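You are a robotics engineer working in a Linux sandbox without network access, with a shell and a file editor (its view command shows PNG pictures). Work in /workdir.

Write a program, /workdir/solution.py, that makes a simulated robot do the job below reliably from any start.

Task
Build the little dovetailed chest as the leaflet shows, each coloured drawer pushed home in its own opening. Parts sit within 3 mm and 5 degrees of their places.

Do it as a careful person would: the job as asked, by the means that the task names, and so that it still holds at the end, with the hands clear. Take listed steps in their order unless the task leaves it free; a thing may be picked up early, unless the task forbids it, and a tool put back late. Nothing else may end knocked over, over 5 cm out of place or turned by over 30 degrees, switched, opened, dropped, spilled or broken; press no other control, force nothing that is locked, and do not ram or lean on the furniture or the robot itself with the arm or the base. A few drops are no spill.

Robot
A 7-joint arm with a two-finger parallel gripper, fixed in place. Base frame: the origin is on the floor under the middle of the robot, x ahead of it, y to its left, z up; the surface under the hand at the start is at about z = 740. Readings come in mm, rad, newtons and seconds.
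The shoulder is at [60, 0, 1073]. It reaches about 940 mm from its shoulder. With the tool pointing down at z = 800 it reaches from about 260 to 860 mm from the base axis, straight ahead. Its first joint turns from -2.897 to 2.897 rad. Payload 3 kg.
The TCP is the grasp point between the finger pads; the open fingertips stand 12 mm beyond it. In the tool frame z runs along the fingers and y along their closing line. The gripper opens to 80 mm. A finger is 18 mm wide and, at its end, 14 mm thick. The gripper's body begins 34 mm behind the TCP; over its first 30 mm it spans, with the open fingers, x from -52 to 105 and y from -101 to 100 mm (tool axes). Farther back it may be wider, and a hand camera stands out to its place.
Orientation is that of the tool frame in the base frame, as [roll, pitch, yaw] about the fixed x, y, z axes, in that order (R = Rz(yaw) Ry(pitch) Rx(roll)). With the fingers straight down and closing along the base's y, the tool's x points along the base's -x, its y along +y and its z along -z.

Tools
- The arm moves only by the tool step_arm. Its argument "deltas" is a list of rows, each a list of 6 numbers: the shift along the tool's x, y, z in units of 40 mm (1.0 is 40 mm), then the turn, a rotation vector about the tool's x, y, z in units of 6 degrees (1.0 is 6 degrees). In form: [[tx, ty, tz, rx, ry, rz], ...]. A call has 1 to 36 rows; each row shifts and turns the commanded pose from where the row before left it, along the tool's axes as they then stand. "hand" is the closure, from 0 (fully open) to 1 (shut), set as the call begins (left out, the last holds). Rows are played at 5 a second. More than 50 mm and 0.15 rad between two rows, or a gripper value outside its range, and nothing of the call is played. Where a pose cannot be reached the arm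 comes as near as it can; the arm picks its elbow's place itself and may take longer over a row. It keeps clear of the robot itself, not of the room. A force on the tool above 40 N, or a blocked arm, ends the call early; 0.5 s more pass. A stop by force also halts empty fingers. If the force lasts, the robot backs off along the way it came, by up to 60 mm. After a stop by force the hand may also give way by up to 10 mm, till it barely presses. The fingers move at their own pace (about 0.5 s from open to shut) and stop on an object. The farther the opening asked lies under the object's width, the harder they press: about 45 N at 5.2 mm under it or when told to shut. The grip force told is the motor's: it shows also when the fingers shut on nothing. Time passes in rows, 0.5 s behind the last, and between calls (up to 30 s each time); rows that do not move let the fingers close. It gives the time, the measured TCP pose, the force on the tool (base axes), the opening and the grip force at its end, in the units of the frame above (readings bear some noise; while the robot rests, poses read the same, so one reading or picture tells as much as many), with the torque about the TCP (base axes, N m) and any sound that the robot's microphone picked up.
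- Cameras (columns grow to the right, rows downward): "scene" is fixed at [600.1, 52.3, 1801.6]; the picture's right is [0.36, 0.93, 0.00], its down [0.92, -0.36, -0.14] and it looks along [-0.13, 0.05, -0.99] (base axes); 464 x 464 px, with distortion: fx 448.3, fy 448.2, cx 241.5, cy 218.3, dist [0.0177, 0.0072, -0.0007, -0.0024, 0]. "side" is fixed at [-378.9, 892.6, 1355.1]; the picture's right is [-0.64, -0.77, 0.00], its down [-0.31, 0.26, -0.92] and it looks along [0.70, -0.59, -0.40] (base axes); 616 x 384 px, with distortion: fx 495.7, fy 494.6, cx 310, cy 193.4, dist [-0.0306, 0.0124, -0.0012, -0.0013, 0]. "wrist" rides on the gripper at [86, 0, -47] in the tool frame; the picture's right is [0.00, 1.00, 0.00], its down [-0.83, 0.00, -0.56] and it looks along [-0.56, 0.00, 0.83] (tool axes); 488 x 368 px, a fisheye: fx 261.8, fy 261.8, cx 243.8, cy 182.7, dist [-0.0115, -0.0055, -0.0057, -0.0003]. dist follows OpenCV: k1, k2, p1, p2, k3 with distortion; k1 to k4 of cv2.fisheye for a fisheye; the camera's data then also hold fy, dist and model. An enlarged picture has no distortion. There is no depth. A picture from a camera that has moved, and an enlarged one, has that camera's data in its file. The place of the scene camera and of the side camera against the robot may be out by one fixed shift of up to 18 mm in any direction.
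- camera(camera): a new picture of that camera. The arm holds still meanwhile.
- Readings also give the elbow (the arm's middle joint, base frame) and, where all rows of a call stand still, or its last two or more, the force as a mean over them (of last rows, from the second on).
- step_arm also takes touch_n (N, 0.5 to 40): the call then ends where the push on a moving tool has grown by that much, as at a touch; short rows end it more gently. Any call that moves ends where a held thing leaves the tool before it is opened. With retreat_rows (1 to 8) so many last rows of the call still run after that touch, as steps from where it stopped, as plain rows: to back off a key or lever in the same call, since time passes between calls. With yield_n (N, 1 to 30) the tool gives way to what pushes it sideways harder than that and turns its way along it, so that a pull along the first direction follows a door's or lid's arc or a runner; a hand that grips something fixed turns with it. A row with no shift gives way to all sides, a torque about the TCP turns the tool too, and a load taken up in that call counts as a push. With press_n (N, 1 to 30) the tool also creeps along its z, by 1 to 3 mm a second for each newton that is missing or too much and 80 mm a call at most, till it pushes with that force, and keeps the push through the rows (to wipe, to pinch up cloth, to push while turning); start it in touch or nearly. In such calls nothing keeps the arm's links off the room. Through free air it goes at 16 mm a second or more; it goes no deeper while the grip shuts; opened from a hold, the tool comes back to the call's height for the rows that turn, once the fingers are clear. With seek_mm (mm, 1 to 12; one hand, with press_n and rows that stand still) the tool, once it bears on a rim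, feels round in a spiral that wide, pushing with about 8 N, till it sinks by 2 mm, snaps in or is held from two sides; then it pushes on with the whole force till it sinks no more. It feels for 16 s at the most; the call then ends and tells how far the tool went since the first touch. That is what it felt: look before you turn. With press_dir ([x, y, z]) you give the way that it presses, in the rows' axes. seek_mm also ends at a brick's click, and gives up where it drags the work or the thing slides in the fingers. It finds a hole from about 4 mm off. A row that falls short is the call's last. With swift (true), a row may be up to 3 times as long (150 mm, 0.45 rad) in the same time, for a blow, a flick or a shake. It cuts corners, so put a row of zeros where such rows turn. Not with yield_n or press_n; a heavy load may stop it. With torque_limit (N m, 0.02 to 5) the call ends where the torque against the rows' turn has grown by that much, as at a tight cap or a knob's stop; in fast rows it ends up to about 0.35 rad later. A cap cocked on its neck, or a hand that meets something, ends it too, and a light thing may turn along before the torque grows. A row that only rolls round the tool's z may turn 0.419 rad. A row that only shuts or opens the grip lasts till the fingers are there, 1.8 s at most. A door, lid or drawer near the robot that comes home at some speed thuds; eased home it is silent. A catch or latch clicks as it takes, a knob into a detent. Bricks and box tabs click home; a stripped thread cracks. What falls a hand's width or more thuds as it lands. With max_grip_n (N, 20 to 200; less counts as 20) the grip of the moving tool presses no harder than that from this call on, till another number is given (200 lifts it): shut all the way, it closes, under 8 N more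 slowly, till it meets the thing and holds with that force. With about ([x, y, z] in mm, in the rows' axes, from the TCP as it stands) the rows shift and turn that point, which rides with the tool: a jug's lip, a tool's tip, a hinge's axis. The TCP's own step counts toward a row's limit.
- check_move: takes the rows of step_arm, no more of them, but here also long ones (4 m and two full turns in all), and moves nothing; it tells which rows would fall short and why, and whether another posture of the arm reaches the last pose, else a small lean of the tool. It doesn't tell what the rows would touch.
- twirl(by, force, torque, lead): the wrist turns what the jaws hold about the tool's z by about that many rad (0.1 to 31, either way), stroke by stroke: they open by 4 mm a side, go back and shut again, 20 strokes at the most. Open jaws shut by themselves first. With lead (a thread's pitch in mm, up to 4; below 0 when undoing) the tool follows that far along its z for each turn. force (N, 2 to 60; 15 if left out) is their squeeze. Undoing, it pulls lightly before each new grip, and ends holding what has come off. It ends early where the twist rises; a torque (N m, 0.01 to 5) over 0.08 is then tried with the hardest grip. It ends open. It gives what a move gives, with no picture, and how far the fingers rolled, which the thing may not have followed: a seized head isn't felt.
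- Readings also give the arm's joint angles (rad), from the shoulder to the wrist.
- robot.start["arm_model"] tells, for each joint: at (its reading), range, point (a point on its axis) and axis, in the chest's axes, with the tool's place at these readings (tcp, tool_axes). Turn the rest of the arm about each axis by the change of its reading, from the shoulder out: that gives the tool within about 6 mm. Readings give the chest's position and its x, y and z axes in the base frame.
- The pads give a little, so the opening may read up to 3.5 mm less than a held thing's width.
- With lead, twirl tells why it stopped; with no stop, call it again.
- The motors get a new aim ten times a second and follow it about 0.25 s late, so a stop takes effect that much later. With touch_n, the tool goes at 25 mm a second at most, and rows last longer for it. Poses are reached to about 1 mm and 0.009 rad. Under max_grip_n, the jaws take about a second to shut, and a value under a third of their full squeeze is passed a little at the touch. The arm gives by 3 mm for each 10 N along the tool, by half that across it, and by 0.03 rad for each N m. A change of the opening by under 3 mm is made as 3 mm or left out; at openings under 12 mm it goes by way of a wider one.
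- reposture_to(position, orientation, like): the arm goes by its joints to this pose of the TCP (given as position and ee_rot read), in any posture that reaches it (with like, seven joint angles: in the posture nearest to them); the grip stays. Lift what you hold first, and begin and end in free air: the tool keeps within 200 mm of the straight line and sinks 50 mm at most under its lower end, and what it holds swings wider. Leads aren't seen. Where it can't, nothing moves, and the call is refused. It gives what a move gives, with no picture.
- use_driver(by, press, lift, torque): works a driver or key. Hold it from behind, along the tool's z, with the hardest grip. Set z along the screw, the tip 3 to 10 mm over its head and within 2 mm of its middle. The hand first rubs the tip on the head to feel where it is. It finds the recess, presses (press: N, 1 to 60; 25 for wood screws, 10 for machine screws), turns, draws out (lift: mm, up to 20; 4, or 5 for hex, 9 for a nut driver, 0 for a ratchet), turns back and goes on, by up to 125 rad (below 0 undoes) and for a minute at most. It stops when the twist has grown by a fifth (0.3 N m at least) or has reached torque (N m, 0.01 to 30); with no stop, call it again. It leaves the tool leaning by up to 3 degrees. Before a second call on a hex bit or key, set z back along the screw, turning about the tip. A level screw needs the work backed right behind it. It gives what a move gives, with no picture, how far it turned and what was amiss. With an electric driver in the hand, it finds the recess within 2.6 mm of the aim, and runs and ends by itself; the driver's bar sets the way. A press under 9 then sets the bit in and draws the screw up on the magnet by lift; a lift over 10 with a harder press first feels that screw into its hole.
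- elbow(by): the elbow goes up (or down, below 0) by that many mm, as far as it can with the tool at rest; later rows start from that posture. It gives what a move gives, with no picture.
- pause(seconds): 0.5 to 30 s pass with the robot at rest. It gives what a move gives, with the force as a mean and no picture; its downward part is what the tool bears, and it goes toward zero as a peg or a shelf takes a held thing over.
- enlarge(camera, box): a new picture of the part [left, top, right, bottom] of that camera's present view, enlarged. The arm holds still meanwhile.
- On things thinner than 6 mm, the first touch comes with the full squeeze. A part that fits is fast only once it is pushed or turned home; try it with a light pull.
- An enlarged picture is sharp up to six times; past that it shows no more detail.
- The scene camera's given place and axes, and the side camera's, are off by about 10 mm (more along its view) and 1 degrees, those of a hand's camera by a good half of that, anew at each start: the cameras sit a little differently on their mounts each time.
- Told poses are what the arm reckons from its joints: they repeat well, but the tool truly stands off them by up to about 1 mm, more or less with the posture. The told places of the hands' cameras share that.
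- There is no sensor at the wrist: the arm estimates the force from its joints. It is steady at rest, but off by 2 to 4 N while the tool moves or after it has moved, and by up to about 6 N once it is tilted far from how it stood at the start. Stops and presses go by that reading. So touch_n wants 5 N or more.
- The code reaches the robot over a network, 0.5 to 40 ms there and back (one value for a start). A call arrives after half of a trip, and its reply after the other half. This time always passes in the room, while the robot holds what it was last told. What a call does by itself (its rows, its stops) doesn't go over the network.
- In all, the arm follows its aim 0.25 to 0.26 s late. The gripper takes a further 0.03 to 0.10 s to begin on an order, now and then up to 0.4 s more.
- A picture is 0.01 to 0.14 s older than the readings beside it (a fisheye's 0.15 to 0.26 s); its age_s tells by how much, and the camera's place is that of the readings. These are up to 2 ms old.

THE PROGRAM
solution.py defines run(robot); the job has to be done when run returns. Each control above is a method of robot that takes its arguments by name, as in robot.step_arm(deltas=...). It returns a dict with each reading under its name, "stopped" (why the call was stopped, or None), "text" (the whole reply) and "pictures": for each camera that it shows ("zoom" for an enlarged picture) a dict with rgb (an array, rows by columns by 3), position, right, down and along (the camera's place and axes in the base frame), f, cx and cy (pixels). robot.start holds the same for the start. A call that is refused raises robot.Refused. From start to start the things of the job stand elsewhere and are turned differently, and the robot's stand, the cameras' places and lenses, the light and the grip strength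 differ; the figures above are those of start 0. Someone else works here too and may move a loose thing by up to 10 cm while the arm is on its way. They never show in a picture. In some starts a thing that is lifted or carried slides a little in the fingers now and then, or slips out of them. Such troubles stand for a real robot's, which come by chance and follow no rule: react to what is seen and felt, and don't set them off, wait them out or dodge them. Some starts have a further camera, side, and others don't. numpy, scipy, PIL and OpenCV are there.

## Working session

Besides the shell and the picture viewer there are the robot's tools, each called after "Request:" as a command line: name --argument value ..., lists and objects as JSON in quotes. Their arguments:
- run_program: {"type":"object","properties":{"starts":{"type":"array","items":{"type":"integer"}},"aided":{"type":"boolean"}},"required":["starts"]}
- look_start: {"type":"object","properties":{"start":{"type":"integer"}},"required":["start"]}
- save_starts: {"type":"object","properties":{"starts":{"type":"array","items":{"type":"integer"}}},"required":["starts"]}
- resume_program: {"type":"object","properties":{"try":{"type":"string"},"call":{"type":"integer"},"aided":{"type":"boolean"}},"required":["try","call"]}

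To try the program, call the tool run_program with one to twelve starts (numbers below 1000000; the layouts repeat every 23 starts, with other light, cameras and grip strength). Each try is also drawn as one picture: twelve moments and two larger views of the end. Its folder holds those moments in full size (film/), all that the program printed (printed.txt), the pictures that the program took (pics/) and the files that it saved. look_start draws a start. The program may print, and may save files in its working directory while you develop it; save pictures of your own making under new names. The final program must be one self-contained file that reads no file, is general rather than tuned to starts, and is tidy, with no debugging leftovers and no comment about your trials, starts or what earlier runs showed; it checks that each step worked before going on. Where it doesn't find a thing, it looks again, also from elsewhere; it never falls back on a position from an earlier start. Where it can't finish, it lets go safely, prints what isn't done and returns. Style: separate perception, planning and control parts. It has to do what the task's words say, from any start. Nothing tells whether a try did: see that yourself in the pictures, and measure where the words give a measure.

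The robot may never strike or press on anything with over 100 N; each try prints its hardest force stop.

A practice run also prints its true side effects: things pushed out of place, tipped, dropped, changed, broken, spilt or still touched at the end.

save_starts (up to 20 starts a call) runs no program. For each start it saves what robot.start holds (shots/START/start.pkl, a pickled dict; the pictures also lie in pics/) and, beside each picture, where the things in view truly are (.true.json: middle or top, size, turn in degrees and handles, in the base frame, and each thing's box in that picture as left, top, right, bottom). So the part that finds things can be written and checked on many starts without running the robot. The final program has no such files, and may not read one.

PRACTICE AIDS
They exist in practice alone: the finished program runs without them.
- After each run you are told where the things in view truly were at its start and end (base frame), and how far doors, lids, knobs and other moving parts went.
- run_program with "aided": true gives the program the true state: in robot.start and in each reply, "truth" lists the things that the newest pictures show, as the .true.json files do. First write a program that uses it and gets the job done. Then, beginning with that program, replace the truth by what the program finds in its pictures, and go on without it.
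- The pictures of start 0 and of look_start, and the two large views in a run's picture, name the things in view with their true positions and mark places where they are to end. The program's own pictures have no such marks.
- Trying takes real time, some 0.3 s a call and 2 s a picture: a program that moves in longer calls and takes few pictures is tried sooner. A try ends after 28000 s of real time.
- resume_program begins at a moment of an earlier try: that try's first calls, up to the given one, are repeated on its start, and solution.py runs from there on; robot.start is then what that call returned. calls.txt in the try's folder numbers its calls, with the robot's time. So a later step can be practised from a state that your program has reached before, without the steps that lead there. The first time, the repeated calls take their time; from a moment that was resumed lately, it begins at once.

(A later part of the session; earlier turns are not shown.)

View /workdir/v/sh.png

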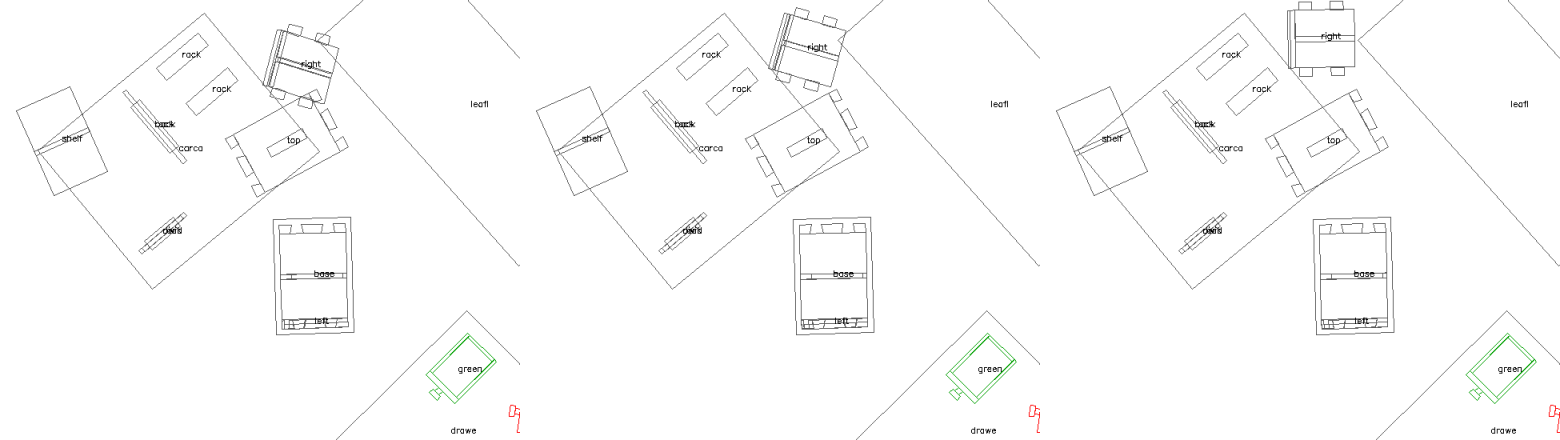

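```bash
cd /workdir && cat src/a_geometry.py src/b_models.py src/c_views.py
```

```text
"""Build the dovetailed chest and push its four drawers home.

The file runs from the bottom up: geometry and part models, perception, planning, control,
and last the job itself. Lengths are in mm; poses are 4 x 4 matrices.
"""
import itertools
from collections import Counter
from contextlib import suppress
from dataclasses import dataclass, replace
from functools import lru_cache

import cv2
import numpy as np
from scipy.spatial import ConvexHull
from scipy.spatial.transform import Rotation


# ======================================================================================
# Geometry
# ======================================================================================

UP = np.array([0.0, 0.0, 1.0])


def frame(position=(0, 0, 0), rotvec=(0, 0, 0)):
    pose = np.eye(4)
    pose[:3, :3] = cv2.Rodrigues(np.array(rotvec, float))[0]
    pose[:3, 3] = position
    return pose


def shift(x=0.0, y=0.0, z=0.0):
    pose = np.eye(4)
    pose[:3, 3] = x, y, z
    return pose


def rx(degrees):
    return frame(rotvec=(np.radians(degrees), 0, 0))


def ry(degrees):
    return frame(rotvec=(0, np.radians(degrees), 0))


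def rz(degrees):
    return frame(rotvec=(0, 0, np.radians(degrees)))


def inv(pose):
    result = np.eye(4)
    result[:3, :3] = pose[:3, :3].T
    result[:3, 3] = -pose[:3, :3].T @ pose[:3, 3]
    return result


def moved(pose, points):
    return np.asarray(points, float) @ pose[:3, :3].T + pose[:3, 3]


def about(point, motion):
    """The same motion, turning about `point` in place of the origin."""
    return frame(point) @ motion @ frame(-np.asarray(point, float))


def twist(pose):
    """Shift and rotation vector of a pose as six numbers."""
    return np.r_[pose[:3, 3], Rotation.from_matrix(pose[:3, :3]).as_rotvec()]


def untwist(six):
    return frame(six[:3], six[3:])


def blend(first, second, part):
    return first @ untwist(part * twist(inv(first) @ second))


def gap_between(first, second):
    """Distance (mm) and angle (degrees) between two poses."""
    six = twist(inv(first) @ second)
    return np.linalg.norm(six[:3]), np.degrees(np.linalg.norm(six[3:]))


def unit(vectors):
    return vectors / np.maximum(np.linalg.norm(vectors, axis=-1, keepdims=True), 1e-9)


def heading(vector):
    return np.degrees(np.arctan2(vector[1], vector[0]))


def wrapped(degrees):
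    return (degrees + 180.0) % 360.0 - 180.0


def tilt_of(pose):
    return np.degrees(np.arccos(np.clip(abs(pose[2, 2]), 0, 1)))


def upright_axis(pose):
    """The one of the pose's six directions that points up most."""
    axis = pose[:3, np.argmax(abs(pose[2, :3]))]
    return axis * np.sign(axis[2])


def levelled(pose):
    """The pose turned, about its origin, till its most upright axis stands plumb."""
    turn = np.cross(upright_axis(pose), UP)
    return about(pose[:3, 3], frame(rotvec=unit(turn) * np.arcsin(np.linalg.norm(turn)))) @ pose


def spaced(indices, most):
    """At most `most` of the indices, evenly spread."""
    return indices[np.linspace(0, len(indices) - 1, min(most, len(indices))).astype(int)]


# ======================================================================================
# Models of the parts and of the hand
# ======================================================================================

AIR, LIGHT, DARK, PAINT, ROUND, GREY, PAPER, PLY = range(8)


class Solid:
    """A convex prism: an outline in x, y between two heights."""

    def __init__(self, outline, low, high, material=LIGHT, pose=np.eye(4)):
        n = len(outline)
        self.recipe = outline, low, high, material, pose
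        self.corners = moved(pose, [(x, y, z) for z in (low, high) for x, y in outline])
        ring = [(i, (i + 1) % n) for i in range(n)]
        self.edges = ring + [(i + n, j + n) for i, j in ring] + [(i, i + n) for i in range(n)]
        self.planes = np.unique(ConvexHull(self.corners).equations.round(5) + 0.0, axis=0)
        self.material = material

    def placed(self, pose):
        return Solid(*self.recipe[:4], pose @ self.recipe[4])

    def wire(self, step=3.0):
        """Points along all its edges."""
        ends = [(self.corners[i], self.corners[j]) for i, j in self.edges]
        return np.vstack([np.linspace(a, b, 2 + int(np.linalg.norm(b - a) / step)) for a, b in ends])


def block(x0, x1, y0, y1, z0, z1, material=LIGHT):
    return Solid([(x0, y0), (x1, y0), (x1, y1), (x0, y1)], z0, z1, material)


def disc(radius, corners=8):
    angles = (np.arange(corners) + 0.5) * 2 * np.pi / corners
    return radius * np.c_[np.cos(angles), np.sin(angles)]


class Volume:
    """A union of convex solids."""

    def __init__(self, solids):
        self.solids = solids
        most = max(len(s.planes) for s in solids)
        self.planes = np.array([np.resize(s.planes, (most, 4)) for s in solids], np.float32)
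        self.corners = np.vstack([s.corners for s in solids])
        self.low, self.high = self.corners.min(0), self.corners.max(0)
        self.radius = np.linalg.norm(self.corners, axis=1).max()
        self.wire = np.unique(np.vstack([s.wire() for s in solids]).round(2), axis=0)

    def _heights(self, points):
        flat = self.planes.reshape(-1, 4)
        heights = flat[:, :3] @ np.asarray(points, np.float32).T + flat[:, 3:]
        return heights.reshape(*self.planes.shape[:2], -1)

    def distance(self, points):
        """Distance of points from the volume: never too large, and below 0 inside it."""
        return self._heights(points).max(1).min(0)

    def material_at(self, points):
        inside = self._heights(points).max(1) <= 0
        return (inside * np.array([s.material for s in self.solids])[:, None]).max(0)

    def hides(self, points, eye, shrink=0.2):
        """Which points lie behind the volume, seen from `eye`."""
        start = self._heights(points) + shrink
        slope = self._heights([eye]) + shrink - start
        crossing = -start / np.where(abs(slope) < 1e-6, 1e-6, slope)
        entering = slope <= -1e-6
        enter = np.where(entering, crossing, 0).max(1)
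        leave = np.where(entering, 1, crossing).min(1)
        return (np.maximum(enter, 0) < np.minimum(leave, 1)).any(0)


class Shape(Volume):
    """A thing's volume, with points along its edges and over its faces.

    `symmetries` are turns that leave it the same, `lookalikes` turns that nearly do, and
    `stances` turns in which it can rest on the bench.
    """

    def __init__(self, solids, fillets, symmetries=(), lookalikes=(), stances=(), step=1.5):
        super().__init__(solids)
        self.symmetries = [np.eye(4), *symmetries]
        self.lookalikes = [np.eye(4), *lookalikes]
        self.stances = [np.eye(4), *stances]
        self._sample_edges(step, fillets)
        self._sample_faces(3 * step)

    def _sample_edges(self, step, fillets):
        ends = [solid.corners[[i, j]] for solid in self.solids if solid.material != ROUND
                for i, j in solid.edges]
        samples, lines = [], {}
        for start, end in ends:
            along, count = unit(end - start), int((np.linalg.norm(end - start) - 1.0) / step)
            along *= np.sign(along @ [0.31, 0.53, 0.79])
            line = lines.setdefault(tuple(np.r_[along, np.cross(start, along)].round(2) + 0.0), len(lines))
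            samples += [(*(start + end) / 2 + (k - (count - 1) / 2) * step * along, *along, line)
                        for k in range(count)]
        points, directions, numbers = np.split(np.array(samples), [3, 6], axis=1)
        # A ring round each point tells a true edge from a seam between two solids.
        across = unit(np.cross(directions, [0.31, 0.53, 0.79]))
        angles = np.arange(72)[:, None] * np.pi / 36 + 0.013
        ring = (across[:, None] * np.cos(angles)
                + np.cross(directions, across)[:, None] * np.sin(angles))
        stuff = self.material_at((points[:, None] + 0.15 * ring).reshape(-1, 3)).reshape(-1, 72)
        air = (stuff == AIR).sum(1)
        mixed = sum((stuff == m).any(1).astype(int) for m in (LIGHT, DARK, PAINT)) > 1
        keep = (air > 3) & ((abs(air - 36) > 5) | mixed)
        kept = np.flatnonzero(keep)
        kept = kept[np.sort(np.unique(points[kept].round(1), axis=0, return_index=True)[1])]
        convex = air[kept] > 41
        self.edge_points, self.edge_directions = points[kept], directions[kept]
        self.edge_line = numbers[kept, 0].astype(int)
        self.edge_outward = unit((ring * (stuff == AIR)[..., None]).sum(1))[kept]
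        self.edge_fillet = np.array([fillets.get(m, 0.0) for m in stuff[kept].max(1)]) * convex
        self.edge_weight = np.where(convex, 1.0, np.where(mixed[kept], 0.6, 0.25))
        self.few_per_edge = np.concatenate([spaced(np.flatnonzero(self.edge_line == line), 6)
                                            for line in np.unique(self.edge_line)])

    def open_edges(self, eye, among=slice(None)):
        """The edge points that the shape itself neither hides from `eye` nor shows end on."""
        chosen = np.arange(len(self.edge_points))[among]
        points = self.edge_points[chosen]
        slant = abs((unit(points - eye) * self.edge_directions[chosen]).sum(1))
        return chosen[(slant < 0.985) & ~self.hides(points, eye, 0.1)]

    def apparent_edges(self, chosen, eye):
        """Where these rounded edges show from `eye`, and how unsure (mm) that is."""
        points, outward = self.edge_points[chosen], self.edge_outward[chosen]
        across = unit(np.cross(points - eye, self.edge_directions[chosen]))
        cosine = (across * outward).sum(1, keepdims=True)
        outline, fillet = abs(cosine) > 0.7, self.edge_fillet[chosen, None]
        marks = points + fillet * (np.where(outline, across * np.sign(cosine), outward) - 1.414 * outward)
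        return marks, (0.07 + fillet * np.where(outline, 0.15, 0.5))[:, 0]

    def _sample_faces(self, step):
        axes = [np.arange(-int(h / step), int(h / step) + 1) * step + c
                for c, h in zip((self.low + self.high) / 2, (self.high - self.low) / 2)]
        grid = np.stack(np.meshgrid(*axes), -1).reshape(-1, 3)
        found = []
        for solid in self.solids:
            for plane in solid.planes:
                height = grid @ plane[:3] + plane[3]
                points = (grid - np.outer(height, plane[:3]))[(height >= -step) & (height < 0)]
                margins = np.sort(points @ solid.planes[:, :3].T + solid.planes[:, 3], axis=1)
                points = points[margins[:, -2] < -0.9]
                if len(points):
                    points = points[self.distance(points + 0.3 * plane[:3]) > 0.1]
                    found += [(*p, *plane[:3], solid.material) for p in points]
        found = np.array(found)
        self.face_points, self.face_normals = found[:, :3], found[:, 3:6]
        self.face_material = found[:, 6].astype(int)


def _tails(low, high):
    """The dovetails at both ends of the base and of the top."""
    solids = []
    for s in (-1, 1):
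        root, end = s * 59.6, s * 72.0
        solids.append(Solid([(root, -12.6), (end, -15), (end, 15), (root, 12.6)], low, high))
        for t in (-1, 1):
            outline = [(root, t * 31.4), (end, t * 29), (end, t * 46), (root, t * 46)]
            solids.append(Solid(outline, low, high))
    return solids


def _base():
    solids = [block(-80, 80, -54, 54, -13, 1, DARK),
              block(-59.6, -3.4, -46, 46, 1, 13), block(3.4, 59.6, -46, 46, 1, 13),
              block(-3.4, 3.4, -46, -40.5, 1, 13), block(-3.4, 3.4, 30.3, 46, 1, 13),
              block(-3.4, 3.4, -40.5, 30.3, 1, 8), *_tails(1, 13)]
    return Shape(solids, {DARK: 2.0}, lookalikes=[rz(180)])


def _side():
    """Its grooved inner face is at -x, the groove for the back panel at +y."""
    solids = [block(-6, 6, -46, 35.8, -40, -3.4, DARK), block(-6, 6, -46, 35.8, 3.4, 40, DARK),
              block(-1, 6, -46, 35.8, -3.4, 3.4, DARK), block(-1, 6, 35.8, 42.6, -40, 40, DARK),
              block(-6, 6, 42.6, 46, -40, 40, DARK)]
    for y, s in itertools.product((-22, 22), (-1, 1)):
        outline = [(-6, y - 9), (6, y - 6.6), (6, y + 6.6), (-6, y + 9)]
        solids.append(Solid(outline, s * 40, s * 51.7, DARK))
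    return Shape(solids, {DARK: 0.4}, lookalikes=[rx(180), ry(180), rz(180)],
                 stances=[rx(180), ry(90), ry(-90), rx(90), rx(-90)])


def _back():
    return Shape([block(-64.6, 64.6, -3, 3, -39.8, 39.8, PLY)], {PLY: 0.6},
                 [rx(180), ry(180), rz(180)], stances=[rx(90), ry(90)])


def _divider():
    solids = [block(-3, 3, -40.9, 40.9, -16, 20.6), block(-3, 3, -35, 35, -20.6, -16)]
    return Shape(solids, {LIGHT: 0.6}, [rz(180)], [rx(180)], [rx(180), rx(90), ry(90)])


def _shelf():
    solids = [block(-64.6, 64.6, -40.9, 40.9, -21.3, -15.3), block(-3, 3, -40.9, 40.9, -15.3, 21.3)]
    return Shape(solids, {LIGHT: 0.6}, [rz(180)], stances=[rx(90)])


def _top():
    solids = [block(-59.6, 59.6, -46, 46, -17.5, -5.5), *_tails(-17.5, -5.5),
              block(-28, 28, -7, 7, -5.5, 17.5, DARK)]
    return Shape(solids, {DARK: 3.0}, [rz(180)], stances=[rx(90), ry(90)])


def _drawer():
    """Its painted front and knob are at -y."""
    solids = [block(-28, 28, -34, -26, -18, 18, PAINT),
              block(-28, -24, -26, 48, -18, 18), block(24, 28, -26, 48, -18, 18),
              block(-24, 24, 44, 48, -18, 18), block(-24, 24, -26, 44, -18, -14),
              Solid(disc(4.3), 34, 41, ROUND, rx(90)), Solid(disc(8.0), 41, 48, ROUND, rx(90))]
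    return Shape(solids, {LIGHT: 0.7, PAINT: 0.7}, lookalikes=[ry(180)],
                 stances=[rx(180), rx(-90), ry(90), ry(-90)])


def _board(width, depth):
    solid = block(-width / 2, width / 2, -depth / 2, depth / 2, -5.5, 5.5, GREY)
    return Shape([solid], {}, [rz(180)], step=4)


def _leaflet():
    """It stands like a tent, with its print towards -y."""
    outline = [(-96.5, -132.5), (96.5, -132.5), (37.5, 132.5)]
    return Shape([Solid(outline, -210, 210, PAPER, rz(90) @ rx(90))], {}, step=6)


@lru_cache(maxsize=None)
def hand_volume(gap):
    """The hand in the tool frame, with its fingers `gap` apart."""
    solids = [block(-21, 21, -102, 102, -115, -34), Solid(disc(50), -230, -103),
              block(-52.5, -21, -20, 20, -100, -44), block(74, 111, -15, 15, -92, -52),
              block(21, 80, -7, 7, -112, -78)]
    return Volume(solids + finger_solids(gap))


def finger_solids(gap, pad=0.0):
    solids = []
    for s in (-1, 1):
        inner = gap / 2
        tip = [(12, inner - pad), (12, inner + 14), (-9, inner + 15), (-9, inner - pad)]
        shank = [(-9, inner + 6), (-9, inner + 15), (-34, inner + 27), (-34, inner + 1)]
        for outline, half in ((tip, 9.3), (shank, 10.7)):
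            solids.append(Solid([(z, s * y) for z, y in outline], -half, half, LIGHT, ry(-90)))
    return solids


BASE, SIDE, BACK, DIVIDER = _base(), _side(), _back(), _divider()
SHELF, TOP, DRAWER = _shelf(), _top(), _drawer()
FIXTURES = {"leaflet": _leaflet(), "carcase board": _board(250, 300), "drawer board": _board(210, 270)}

# Each part's shape and its place in the finished chest, in the frame of the base:
# x to the right and y to the back as seen from the front, z up.
PARTS = {
    "base": (BASE, np.eye(4)),
    "right side": (SIDE, shift(66, 0, 53)),
    "left side": (SIDE, shift(-66, 0, 53) @ ry(180)),
    "back": (BACK, shift(0, 39.2, 52.8)),
    "divider": (DIVIDER, shift(0, -5.1, 29)),
    "shelf": (SHELF, shift(0, -5.1, 71.1)),
    "top": (TOP, shift(0, 0, 110.5)),
    "red": (DRAWER, shift(-31.5, -11.6, 31)),
    "yellow": (DRAWER, shift(31.5, -11.6, 31)),
    "blue": (DRAWER, shift(-31.5, -11.6, 73.8)),
    "green": (DRAWER, shift(31.5, -11.6, 73.8)),
}
DRAWERS = ("red", "yellow", "blue", "green")
# The low rails that hold the thin parts upright on their board.
RACKS = {SIDE: Volume([block(-11, 11, -38, 38, 0, 10)]), BACK: Volume([block(-42, 42, -8, 8, 0, 10)]),
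         DIVIDER: Volume([block(-8, 8, -26, 26, 0, 5)])}
SNAG = Volume([block(-25, 25, -25, 25, 0, 20)])
BOARD_THICKNESS = 11.0
TABLE = 740.0


@lru_cache(maxsize=None)
def carcase_shape(names):
    """These parts, each in its place, as one shape."""
    solids = [solid.placed(PARTS[name][1]) for name in names for solid in PARTS[name][0].solids]
    return Shape(solids, {}, step=2.5)


# ======================================================================================
# Perception: pictures, and the fit of models to their edges
# ======================================================================================

class Node:
    """A pose that pictures may correct, held to `prior` within `spread` (mm, degrees)."""

    def __init__(self, local, spread=(1e3,) * 6, parent=None):
        self.parent = parent
        self.expect(local, spread)

    def expect(self, local, spread):
        self.local = self.prior = local
        self.spread = np.r_[spread[:3], np.radians(spread[3:])]

    @property
    def pose(self):
        return self.local if self.parent is None else self.parent.pose @ self.local


class Body(Node):
    """A thing on the bench, a part of the chest (a child of the base) or a held part."""

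    def __init__(self, name, shape, pose):
        super().__init__(pose)
        self.name, self.shape, self.held = name, shape, False


@dataclass
class Edges:
    """Edge points of a model, and what a picture shows near each of them."""
    points: np.ndarray     # in the camera's frame
    scale: np.ndarray      # pixels to the mm
    unsure: np.ndarray     # by how many pixels the whole edge may seem out of place
    normals: np.ndarray    # in the picture
    offsets: np.ndarray    # pixels along the normal to the edge in the picture
    strength: np.ndarray   # its contrast, from 0 to 1
    lit: np.ndarray        # 0 where it is too dark to see anything


class View:
    """An enlarged (so undistorted) picture of the hand's camera."""

    TOOL_SPREAD = (0.25, 0.25, 0.25, 0.05, 0.05, 0.05)

    def __init__(self, picture, tool, gap, mount):
        self.tool, self.mount = Node(tool, self.TOOL_SPREAD), mount
        self.fingers = Volume([*finger_solids(gap, 0.5), block(-22, 22, -103, 103, -115, -33)])
        self.focal, self.centre = picture["f"], np.array([picture["cx"], picture["cy"]])
        self.image = cv2.GaussianBlur(picture["rgb"].astype(np.float32), (0, 0), 0.7)
        self.size = np.array(self.image.shape[1::-1])

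    @property
    def camera(self):
        return self.tool.local @ self.mount.local

    def told(self, pose):
        """A tool pose as the arm would report it near the place of this view."""
        return self.tool.prior @ inv(self.tool.local) @ pose

    def pose_of(self, body):
        return self.tool.local @ body.pose if body.held else body.pose

    def pixels(self, points):
        """Pixels of points given in the camera's frame."""
        return points[..., :2] / np.maximum(points[..., 2:], 1.0) * self.focal + self.centre

    def shows(self, points, others=()):
        """Which points (in the base frame) lie in the picture with nothing before them."""
        eye = self.camera[:3, 3]
        pixels = self.pixels(moved(inv(self.camera), points))
        shown = ((pixels > 3) & (pixels < self.size - 4)).all(1)
        covers = [(self.fingers, self.tool.local, -1.0)]
        covers += [(other.shape, self.pose_of(other), 0.6) for other in others]
        for volume, pose, shrink in covers:
            back = inv(pose)
            shown[shown] = ~volume.hides(moved(back, points[shown]), moved(back, eye), shrink)
        return shown

    def measure(self, body, chosen, span):
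        """Look for these edge points of a body within `span` pixels of where they should be."""
        shape, relative = body.shape, inv(self.camera) @ self.pose_of(body)
        marks, unsure = shape.apparent_edges(chosen, inv(relative)[:3, 3])
        points = moved(relative, marks)
        pixels, scale = self.pixels(points), self.focal / points[:, 2]
        along = unit(self.pixels(points + 0.1 * shape.edge_directions[chosen] @ relative[:3, :3].T) - pixels)
        normals = along[:, ::-1] * [-1, 1]
        pitch = np.clip(1.5 * scale, 3, 12)[:, None] * along
        return Edges(points, scale, unsure * scale, normals, *self.nearest_edges(pixels, normals, pitch, span))

    def edges_in_sight(self, body, others):
        """The body's edge points that nothing hides."""
        pose, rest = self.pose_of(body), [other for other in others if other is not body]
        chosen = body.shape.open_edges(moved(inv(pose), self.camera[:3, 3]))
        return chosen[self.shows(moved(pose, body.shape.edge_points[chosen]), rest)]

    def nearest_edges(self, pixels, normals, pitch, span):
        """Distance along the normal to the likeliest edge, its strength, and the light there."""
        steps = np.arange(-span - 1, span + 1.01, 0.5)
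        across = pixels[:, None] + normals[:, None] * steps[:, None]
        profile = 0
        for part in (-0.4, -0.2, 0, 0.2, 0.4):
            at = (across + part * pitch[:, None]).astype(np.float32)
            profile += cv2.remap(self.image, at, None, cv2.INTER_CUBIC,
                                 borderMode=cv2.BORDER_REPLICATE) / 5
        slope = np.linalg.norm(profile[:, 2:] - profile[:, :-2], axis=2)
        contrast = slope / (profile[:, 1:-1].mean(2) + 60)
        before, middle, after = slope[:, :-2], slope[:, 1:-1], slope[:, 2:]
        steps, contrast = steps[2:-2], contrast[:, 1:-1]
        merit = np.minimum(contrast, 0.1) * np.exp(-(steps / span) ** 2)
        merit *= (middle >= before) & (middle > after)
        best = np.arange(len(pixels)), merit.argmax(1)
        bend = np.minimum(before[best] - 2 * middle[best] + after[best], -1e-6)
        offsets = steps[best[1]] + np.clip(0.25 * (before[best] - after[best]) / bend, -0.5, 0.5)
        strength = np.clip((contrast[best] - 0.012) / 0.05, 0, 1) * (merit[best] > 0)
        return offsets, strength, np.clip(profile.max((1, 2)) / 30 - 0.7, 0, 1)


def fit_edges(views, bodies, others=(), spans=(6, 4, 3, 2, 2), also=()):
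    """Move the bodies (and the nodes `also`) till their edges lie on those in the views.

    `spans` are the distances in pixels (more for near things) within which edges are looked
    for, round by round.
    """
    grips = [body.parent for body in bodies if body.held]
    nodes = [*bodies, *grips, *also, *{id(view.tool): view.tool for view in views}.values()]
    column = {id(node): 6 * k for k, node in enumerate(nodes)}
    shown = {}
    for turn, span in enumerate(spans):
        stiffness = np.concatenate([node.spread for node in nodes]) ** -2.0
        normal = np.diag(stiffness)
        pull = -stiffness * np.concatenate([twist(inv(n.prior) @ n.local) for n in nodes])
        for view, body in itertools.product(views, bodies):
            pose, key = view.pose_of(body), (id(view), id(body))
            if turn % 3 == 0:
                shown[key] = view.edges_in_sight(body, {*bodies, *others})
            if len(shown[key]) < 5:
                continue
            scale = view.focal / np.linalg.norm((pose - view.camera)[:3, 3])
            within = round(2 + (span - 2) * np.clip(scale / 3, 1, 2.5))
            edges = view.measure(body, shown[key], within)
            points, offsets = edges.points, edges.offsets
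            noise = np.hypot(0.25 * within, 0.05 * edges.scale)
            weight = edges.strength * edges.lit * body.shape.edge_weight[shown[key]] / (3 * noise ** 2)
            weight /= (1 + (offsets / (1.5 * np.hypot(noise, edges.unsure))) ** 2) ** 2
            slope = np.c_[edges.normals, -(edges.normals * points[:, :2]).sum(1) / points[:, 2]]
            slope *= edges.scale[:, None]
            chain = [(body, pose, 1), (view.mount, view.camera, -1)]
            if not body.held:
                chain.append((view.tool, view.tool.local, -1))
            if body.parent is not None:
                chain.append((body.parent, pose @ inv(body.local), 1))
            jacobian = np.zeros((len(points), len(pull)))
            for node, node_pose, sign in chain:
                if id(node) in column:
                    into = inv(node_pose) @ view.camera
                    push, at = slope @ into[:3, :3].T, column[id(node)]
                    jacobian[:, at:at + 6] = sign * np.c_[push, np.cross(moved(into, points), push)]
            # All points of a straight edge share one error, which limits what a long edge tells.
            lines = body.shape.edge_line[shown[key]]
            member = (np.unique(lines)[:, None] == lines) * edges.unsure
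            rows = np.c_[jacobian, offsets]
            shared = (member * weight) @ rows / np.sqrt(1 + member ** 2 @ weight)[:, None]
            sums = rows.T @ (rows * weight[:, None]) - shared.T @ shared
            normal += sums[:-1, :-1]
            pull += sums[:-1, -1]
        damping = np.tile([0.02] * 3 + [50.0] * 3, len(nodes))
        for node, step in zip(nodes, np.linalg.solve(normal + np.diag(damping), pull).reshape(-1, 6)):
            node.local = node.local @ untwist(step)
```

```bash
cd /workdir && cat src/k_control.py src/m_scout.py src/g_kinematics.py
```

```text
# ======================================================================================
# Control
# ======================================================================================

class Trouble(Exception):
    """A step did not go as planned."""


class Arm:
    """Moves the tool through poses given in the base frame, and works the fingers.

    Rows count from the commanded pose, `aim`; the tool settles within about 1 mm of it.
    """

    def __init__(self, robot):
        self.robot, self.at_rest, self.held_width = robot, True, 0.0
        self.random = np.random.default_rng(0)
        self._note(robot.start)
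        self.aim = self.pose

    def _note(self, reply):
        self.pose = frame(reply["position"])
        self.pose[:3, :3] = Rotation.from_euler("xyz", reply["ee_rot"]).as_matrix()
        self.joints = np.array(reply["joint angles"], float)
        self.force = np.array(reply["contact_force"], float)
        self.gap, self.stopped = reply["finger_gap"], reply["stopped"]
        self.text = reply["text"]  #dev

    def _call(self, control, **arguments):
        try:
            self._note(control(**arguments))
        except self.robot.Refused as refusal:
            raise Trouble(str(refusal)) from refusal

    @property
    def has_dropped(self):
        return self.gap < self.held_width / 2

    def glide(self, poses, step=48.0, rest=0, **options):
        """Go through the poses in rows of `step` mm at most; False if the robot stopped early."""
        rows, aims = [], [self.aim]
        for goal in poses:
            start = aims[-1]
            distance, angle = gap_between(start, goal)
            count = int(np.ceil(max(distance / step, angle / 8.4) - 1e-4))
            aims += [blend(start, goal, (k + 1) / count) for k in range(count)]
        aims += aims[-1:] * (rest if len(aims) > 1 else max(rest, 1))
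        for before, after in zip(aims, aims[1:]):
            six = twist(inv(before) @ after)
            rows.append([*(six[:3] / 40).tolist(), *(np.degrees(six[3:]) / 6).tolist()])
        for first in range(0, len(rows), 36):
            self._call(self.robot.step_arm, deltas=rows[first:first + 36], **options)
            self.aim = aims[min(first + 36, len(rows))]
            if self.stopped or "press_n" in options or not self.is_at(self.aim, 6.0):
                self.aim = self.pose
                break
        self.at_rest = rest >= 2 and not self.stopped
        if self.has_dropped:
            raise Trouble("the part has slipped out of the fingers")
        return not self.stopped

    def reach(self, poses, **options):
        """As `glide` through free air, but it is trouble if the tool does not arrive."""
        if not (self.glide(poses, **options) and self.is_at(poses[-1], 6.0)):
            raise Trouble(self.stopped or "the arm fell short")
        self.relearn_aim()

    def relearn_aim(self):
        """With the tool free, its measured pose tells where the aim truly is."""
        distance, angle = gap_between(self.aim, self.pose)
        self.aim = blend(self.aim, self.pose, 0.8 if distance > 1.3 or angle > 0.7 else 0.3)

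    def nudge(self, vector, **options):
        """Shift the aim by a vector, and nothing else."""
        return self.glide([frame(vector) @ self.aim], **options)

    def is_at(self, goal, within=4.0):
        distance, angle = gap_between(self.pose, goal)
        return distance < within and angle < 2.5

    def steady(self):
        if not self.at_rest:
            self.glide([], rest=2)

    def repose(self, goal, joints):
        self._call(self.robot.reposture_to, position=goal[:3, 3].tolist(), like=joints.tolist(),
                   orientation=Rotation.from_matrix(goal[:3, :3]).as_euler("xyz").tolist())
        self.aim, self.at_rest = self.pose, False

    def fingers(self, gap):
        self.held_width = 0.0
        self.glide([], hand=float(np.clip(1 - gap / 80, 0, 1)))

    def clasp(self):
        """Shut the fingers, and from now on watch that what they hold stays in them."""
        self.fingers(0)
        self.held_width = self.gap

    def line_up(self, goal, tips, tolerances, tries=25):
        """Bring the points `tips` (tool frame) to where they would be with the tool at `goal`.

        `tolerances` are vectors, each the inverse of the miss allowed in its direction. The arm
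        moves in coarse steps, so it is tried with slightly different aims till one lands well.
        """
        middle = tips.mean(0)
        for attempt in range(tries):
            miss = abs((moved(self.pose, tips) - moved(goal, tips)) @ tolerances.T).max()
            if miss < 1 + attempt / tries:
                break
            dither = self.random.normal(size=6) * np.r_[[0.15] * 3, [np.radians(0.2)] * 3]
            self.reach([goal @ about(middle, untwist(dither * bool(attempt)))], step=6.0)
        log("line up", attempt, miss)  #dev
        return miss


class Mover:
    """Takes the hand, and what it holds, through the air."""

    def __init__(self, arm, planner):
        self.arm, self.planner = arm, planner

    def way_to(self, goal, skip=0):
        """A free way to the goal (a higher one for each that is skipped), or None."""
        arm, planner = self.arm, self.planner
        ways = Router(planner.arm, planner.world, arm.gap, arm.pose, arm.joints, goal).ways()
        return ([None] + list(itertools.islice(ways, skip + 1)))[-1]

    def travel(self, goal, way=None):
        arm = self.arm
        for attempt in range(3):
            way = way or self.way_to(goal, attempt)
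            if way:
                if not arm.glide(way, rest=2):
                    reason = arm.stopped
                    arm.glide([lifted(arm.pose, 60)], step=10, touch_n=20)
                    raise Trouble(reason)
                if arm.is_at(goal, 6.0):
                    arm.relearn_aim()
                    return
            log("fell short", way is None, gap_between(arm.pose, goal), arm.joints)  #dev
            way = None
            self.untangle()
        raise Trouble("the arm finds no way")

    def rise(self, height):
        """Go straight up till the tool is at least this high over the bench."""
        self.arm.glide([lifted(self.arm.pose, max(0.0, TABLE + height - self.arm.pose[2, 3]))], rest=2)

    def untangle(self):
        """Bring the arm back to its usual posture, high over the bench."""
        kinematics = self.planner.arm
        self.rise(300)
        home = kinematics.at_ease(self.arm.pose, TABLE + 400)
        home[:3, :3] = tool_down(kinematics.bearing(home[:3, 3]) + 45)[:3, :3]
        self.arm.repose(home, kinematics.posture(home))


# ======================================================================================
# Looking round
# ======================================================================================

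# Things of one group are alike enough to be taken for each other.
SEARCH_ORDER = (("top",), DRAWERS, ("right side",), ("left side",), ("shelf",), ("divider",), ("back",),
                ("carcase board",), ("drawer board",))
# Bearing from the bench's middle, and distance from the shoulder.
STATIONS = ((-38, 500), (-19, 680), (0, 500), (19, 680), (38, 500))
MORE_STATIONS = ((-60, 520), (-40, 680), (-20, 420), (0, 700), (20, 420), (40, 680), (60, 520))
# Yaw from the arm's own direction, distance and lean.
CALIBRATION_VIEWS = ((-90, 210, 0), (-20, 300, -28), (50, 220, 22), (115, 200, -25), (180, 260, 5))
NEAR_BY, ALL_OVER = 170, 640


def extent(body):
    return moved(body.pose, body.shape.corners)


def hidden_share(points, eye, bodies):
    """The share of the points that the bodies hide from `eye`."""
    hidden = np.zeros(len(points), bool)
    for body in bodies:
        hidden |= body.shape.hides(moved(inv(body.pose), points), moved(inv(body.pose), eye), 2.0)
    return hidden.mean()


class Scout:
    """Moves the camera about to find things and keeps the world up to date."""

    def __init__(self, robot, mover, eye, world):
        self.mover, self.eye, self.world = mover, eye, world
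        self.arm, self.planner = mover.arm, mover.planner
        self.shoulder = self.planner.arm.shoulder
        scene = robot.start["pictures"]["scene"]
        origin, along = np.array(scene["position"]), np.array(scene["along"])
        self.middle = self.planner.arm.bearing(origin + along * (TABLE - origin[2]) / along[2])
        self.centre = moved(shift(*self.shoulder[:2], 0) @ rz(self.middle), (560, 0, TABLE))

    # ---------------------------------------------------------------- taking views

    def overview(self, stations):
        """Wide views from high up."""
        start = self.planner.arm.bearing(self.arm.pose[:3, 3]) - self.middle
        views = []
        for bearing, reach in sorted(stations, reverse=bool(start > 0)):
            tool = (shift(*self.shoulder[:2], 0) @ rz(self.middle + bearing)
                    @ shift(reach, 0, TABLE + 405) @ tool_down(0, -15))
            if self.planner.reaches([tool]) and hand_room(tool, 80, self.world.others()) > 25:
                self.mover.travel(tool)
                views.append(self.eye.window(np.array([0.0, -0.2]), 0.68))
        return views

    def look_at(self, points, yaws, distance=190, margin=14, lean=0, past=()):
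        """Take a view of the points along one of the yaws, and past these bodies.

        Gives a list of the view, empty if none can be had.
        """
        arm, target, mount = self.arm, (points.min(0) + points.max(0)) / 2, self.eye.mount.local
        for tool in self.planner.viewpoints(target, yaws, distance, mount, arm.gap, lean):
            if hidden_share(points, (tool @ mount)[:3, 3], past) < 0.6 and (way := self.mover.way_to(tool)):
                self.mover.travel(tool, way)
                return [self.eye.look(points, margin)]
        return []

    def easy_first(self, place, yaws):
        """The yaws in the order of how little the wrist has to turn for them."""
        radial, present = self.planner.arm.bearing(place), -np.degrees(self.arm.joints[6])
        return sorted(yaws, key=lambda yaw: abs(wrapped(yaw - radial - 45) + 45 - present))

    def searches(self, places):
        """Views for a search round these places, and then all over; with their middle and reach."""
        for place in places:
            place, views = np.r_[place[:2], TABLE + 25], []
            radial = self.planner.arm.bearing(place) + self.planner.random.uniform(-20, 20)
            for yaw in self.easy_first(place, radial + np.array([-60, 60, 180])):
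                views += self.look_at(place[None], yaw + np.array([0, 25, -25]), 310, 160, -12)
            if views:
                yield views, place, NEAR_BY
        for stations in (STATIONS, MORE_STATIONS):
            yield self.overview(stations), self.centre, ALL_OVER

    def clues(self, views):
        """The views' clues, without what the known things account for."""
        return self.eye.clues(views, [b for b in self.world.bodies.values() if not b.name.endswith("board")])

    # ---------------------------------------------------------------- the first look round

    def find_upright(self, group, views):
        """Search the views for a group of things, taking the clearest one first."""
        world, found = self.world, []
        for name in group:
            body = Body(name, PARTS[name][0] if name in PARTS else FIXTURES[name], np.eye(4))
            floor = TABLE + 0.7 * BOARD_THICKNESS * (name in PARTS and name != "base")
            poses, scores = sweep(body, self.clues(views), self.centre, ALL_OVER, [np.eye(4)], [floor])
            log("find", name, scores[:3], poses[:1, :3, 3] if len(poses) else "")  #dev
            found += [(score, body, pose) for pose, score in zip(poses, scores)]
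        placed = []
        for _, body, pose in sorted(found, key=lambda entry: -entry[0]):
            if body not in placed and all(gap_between(pose, other.pose)[0] > 40 for other in placed):
                world.set_loose(body, pose)
                world.bodies[body.name] = body
                placed.append(body)

    def survey(self):
        """Find the base, how the camera sits on the hand, and then everything else."""
        world = self.world
        self.mover.rise(360)
        for stations in (STATIONS, MORE_STATIONS, STATIONS):
            world.bodies.clear()
            views = self.overview(stations)
            self.eye.tint = bench_tint(views)
            self.find_upright(["leaflet"], views)
            self.find_upright(["base"], views)
            if "base" in world.bodies and self.calibrate_on_base(views):
                break
        else:
            raise Trouble("the base was not made out")
        for group in SEARCH_ORDER:
            self.find_upright(group, views)
        fit_edges(views, world.loose, (), (4, 3, 2, 2))
        show("survey", views, world.others())  #dev
        for body in sorted(world.loose, key=lambda body: self.planner.arm.bearing(body.pose[:3, 3])):
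            world.set_loose(body, body.pose)
            self.locate(body)
        self.find_missing()
        for body in world.loose:
            world.add_rack(body)

    def calibrate_on_base(self, far_views):
        base, mount = self.world["base"], self.eye.mount
        mount.local, radial = mount.prior, self.planner.arm.bearing(base.pose[:3, 3])
        near = []
        for yaw, distance, lean in CALIBRATION_VIEWS:
            near += self.look_at(extent(base), radial + yaw + np.array([0, 20, -20]), distance, 25, lean)
        return calibrate(self.eye, self.world, near, far_views)

    # ---------------------------------------------------------------- loose parts

    def locate(self, body):
        """Look closely at a loose part and correct its pose; gives the views.

        If the part is not there, it is forgotten and there are no views.
        """
        world, before, others, views, shares = self.world, body.pose, self.world.others(body), [], [0.0]
        broad = heading(body.pose[:, 0 if body.shape in (SIDE, DIVIDER, SHELF) else 1])
        yaws = [broad + way + slant for way in (0, 180) for slant in (25, -25, 50, -50)]
        for enough in (1.0 if body.shape is SIDE or tilt_of(body.pose) > 10 else 0.65, SEEN, SEEN):
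            taken = self.look_at(extent(body), self.easy_first(before[:3, 3], yaws), past=others)
            if not taken:
                break
            views += taken
            last = heading(-self.arm.pose[:, 0])
            yaws = [yaw for yaw in yaws if abs(wrapped(yaw - last)) > 10]
            yaws = [yaw for yaw in yaws if abs(wrapped(yaw - last)) > 105] or yaws
            best_fit(body, guesses_near(body, views, self.eye, others, 5), views, others, world)
            lead = tell_apart(body, views, others, world)  #dev tell_apart(body, views, others, world)
            shares = [support(body, [view], others) for view in views]
            log("locate", body.name, shares, lead, six(body.pose))  #dev
            show("locate " + body.name, views[-1:], [body])  #dev
            if shares[-1] > enough or max(shares) < CHANCE:
                break
        if (max(shares) < SEEN or shares[-1] < CHANCE or not world.has_place_for(body, body.pose)
                or (body.shape is DRAWER and paint_of(body, self.eye.clues(views)) not in (body.name, None))):
            world.forget(body, before)
            self.planner.shunned.clear()
            return []
        world.set_loose(body, handiest_twin(body))
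        return views

    def candidates(self, body, views, centre, reach):
        """Poses at which the views may show a missing part, the likeliest first."""
        world, clues, floor = self.world, self.clues(views), TABLE + 0.6 * BOARD_THICKNESS
        found = [sweep(body, clues, centre, reach, attitudes(body.shape, False), [floor])]
        if reach <= NEAR_BY:
            found.append(sweep(body, clues, centre, reach, attitudes(body.shape, False), [floor + 22]))
            found.append(sweep(body, clues, centre, reach, attitudes(body.shape, True), [floor + 3]))
            joint, seat = JOINTS[body.shape], PARTS[body.name][1]
            seats = np.array([world["base"].pose @ joint.out(out) @ seat for out in np.arange(0, joint.depth, 2)])
            found.append(climb(body, seats, self.eye.clues(views), 2.0, ANY_WAY))
        log("candidates", body.name, [list(scores[:2]) for _, scores in found])  #dev
        found = [entry for result in found for entry in zip(*result) if world.has_place_for(body, entry[0])]
        return distinct(*map(np.array, zip(*found)), body.shape, 3, 25)[0] if found else []

    def seek(self, name):
        """Look for a missing part: first near where it was, then all over the bench."""
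        world, body = self.world, Body(name, PARTS[name][0], np.eye(4))
        places = world.last_seen[name]
        for views, centre, reach in self.searches(places):
            for other in world.loose if reach <= NEAR_BY else ():
                if is_gone(other, views, world.others(other)):
                    world.forget(other, other.pose)
            for pose in self.candidates(body, views, centre, reach):
                world.set_loose(body, pose)
                world.bodies[name] = body
                show("seek", views, [body])  #dev
                if self.locate(body):
                    return
                world.last_seen[name] = places
        raise Trouble(f"the {name} was not found")

    def find_missing(self):
        """See to it that the place of every part is known."""
        world = self.world
        for _ in range(2):
            for name in PARTS:
                if name not in world.bodies:
                    self.seek(name)
        if len(world.bodies.keys() & PARTS.keys()) < len(PARTS):
            raise Trouble("not all the parts were found")
        # The sides are alike; which is the right one follows from the way up that it stands.
        sides = sorted((body for body in world.loose if body.shape is SIDE), key=lambda side: -side.pose[2, 2])
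        for side, name in zip(sides, ("right side", "left side")) if len(sides) == 2 else ():
            side.name, world.bodies[name] = name, side

    # ---------------------------------------------------------------- the chest

    def face_chest(self, turn=0):
        """A view of the chest from the front, or turned so far from it."""
        world = self.world
        yaws = heading(world["base"].pose[:, 1]) + turn + np.array([0, 20, -20, 40, -40, 70, -70, 110, -110])
        points = moved(world["base"].pose, [(x, y, z) for x in (-72, 72) for y in (-70, 30) for z in (0, 105)])
        views = self.look_at(np.vstack([points, *(extent(part) for part in world.chest)]), yaws, 215, 8, 10)
        if not views:
            raise Trouble("there is no place to look at the chest from")
        return views[0]

    def find_chest(self):
        """Correct the chest's pose, searching for it if it has gone; gives views of it."""
        world, base = self.world, self.world["base"]
        searches = self.searches([base.pose[:3, 3]])
        for _ in range(4):
            views = [self.face_chest(turn) for turn in (-25, 25)]
            share = follow_chest(views, self.eye, world, [base.pose @ turn for turn in BASE.lookalikes])
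            log("check chest", share, six(base.pose))  #dev
            show("chest", views, world.chest)  #dev
            if share > SEEN or support(base, views, world.chest) > SEEN:
                return views
            views, centre, reach = next(searches, (None,) * 3)
            if views:
                poses, _ = sweep(carcase_of(world), self.eye.clues(views, world.loose), centre, reach,
                                 [np.eye(4)], [TABLE])
                if len(poses):
                    world.set_loose(base, on_bench(BASE, poses[0]))
        raise Trouble("the chest was not found")

    def check_chest(self):
        """Look the chest over, and forget the parts that have left it."""
        world, views = self.world, self.find_chest()
        # A part that has fallen onto the chest hides others, so it has to be found first.
        self.find_missing()
        for part in world.chest[1:]:
            if is_gone(part, views, world.chest + world.loose):
                world.forget(part, part.pose)


# ======================================================================================
# Planning: the arm's reach
# ======================================================================================

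LINK_RADIUS = 76.0


def tool_down(yaw=0.0, lean=0.0):
    """Tool orientation with the camera looking along `yaw`, the fingers leaning that way."""
    return rz(yaw) @ ry(-lean) @ ry(180)


class Kinematics:
    """The arm's joints and links, from the model that the robot gives at the start."""

    def __init__(self, start, world):
        self.world = world
        model, origin = start["arm_model"], np.array(start["chest position"], float)
        self.home = np.array(model["at"], float)
        self.low, self.high = np.array(model["range"], float).T
        self.points = np.array(model["point"], float) + origin
        self.axes = unit(np.array(model["axis"], float))
        self.home_tool = frame(np.array(model["tcp"], float) + origin)
        self.home_tool[:3, :3] = Rotation.from_matrix(np.array(model["tool_axes"]).T).as_matrix()
        self.shoulder = self.points[0]

    def chain(self, joints):
        """Tool pose, and each joint's place and axis."""
        pose, points, axes = np.eye(4), [], []
        for point, axis, angle in zip(self.points, self.axes, joints - self.home):
            points.append(pose[:3, :3] @ point + pose[:3, 3])
            axes.append(pose[:3, :3] @ axis)
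            turn = frame(rotvec=axis * angle)
            turn[:3, 3] = point - turn[:3, :3] @ point
            pose = pose @ turn
        return pose @ self.home_tool, np.array(points), np.array(axes)

    def bearing(self, position):
        return heading(position[:2] - self.shoulder[:2])

    def at_ease(self, pose, height):
        """The pose at this height (or its own), at a distance from the shoulder that is easy to reach."""
        place = self.shoulder + 500 * unit((pose[:3, 3] - self.shoulder) * [1, 1, 0])
        return frame(np.r_[place[:2], max(height, pose[2, 3])] - pose[:3, 3]) @ pose

    def follow(self, joints, goal, steps=40):
        """Joints near the given ones that put the tool at `goal`, or None."""
        joints = np.array(joints, float)
        for _ in range(steps):
            tool, points, axes = self.chain(joints)
            turn = cv2.Rodrigues(goal[:3, :3] @ tool[:3, :3].T)[0].ravel()
            error = np.r_[(goal[:3, 3] - tool[:3, 3]) / 300, turn]
            size = np.linalg.norm(error)
            if size < 1.5e-3:
                return joints
            jacobian = np.c_[np.cross(axes, tool[:3, 3] - points) / 300, axes].T
            damped = jacobian @ jacobian.T + 2e-4 * np.eye(6)
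            joints = joints + jacobian.T @ np.linalg.solve(damped, error * min(1, 0.3 / size))
        return None

    def posture(self, goal, slack=0.0):
        """Joints for `goal` with the elbow up, or None where they come near their limits."""
        bearing = self.bearing(goal[:3, 3])
        seed = np.array([np.radians(bearing), 0.2, 0.0, 2.3, 0.0, 0.64, 0.0])
        along = goal[:3, 2]
        lean = np.cross(along, -UP)
        upright = frame(rotvec=unit(lean) * np.arccos(np.clip(-along[2], -1, 1))) @ goal
        yaw = wrapped(heading(-upright[:3, 0]) - bearing - 45) + 45
        seed[6] = -np.radians(yaw)
        joints = self.follow(seed, goal)
        fits = joints is not None and abs(joints[2]) < 0.7 + 5 * slack and self.margin(joints) > -slack
        return joints if fits else None

    def link_room(self, joints):
        """The gap between the forearm and wrist, and what stands on the bench."""
        _, (*_, elbow, wrist, _, _), axes = self.chain(joints)
        points = wrist + np.array([45 * axes[5], -45 * axes[5], (elbow - wrist) / 4, (elbow - wrist) / 2])
        room = points[:, 2].min() - TABLE
        for body in self.world.others():
            shape = body.shape
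            if np.linalg.norm(points - body.pose[:3, 3], axis=1).min() < shape.radius + LINK_RADIUS + 30:
                local = moved(inv(body.pose), points)
                outside = np.linalg.norm(local - np.clip(local, shape.low, shape.high), axis=1)
                room = min(room, np.maximum(outside, shape.distance(local)).min())
        return room - LINK_RADIUS

    def margin(self, joints):
        """How far the joints are from the limits that are kept (rad), or the links from things (dm)."""
        spare = np.array([0.15, 0.15, 0.15, 0.45, 0.15, 0.1, 0.12])
        return min((joints - self.low - spare).min(), (self.high - 0.08 - joints).min(), self.link_room(joints) / 100)
```

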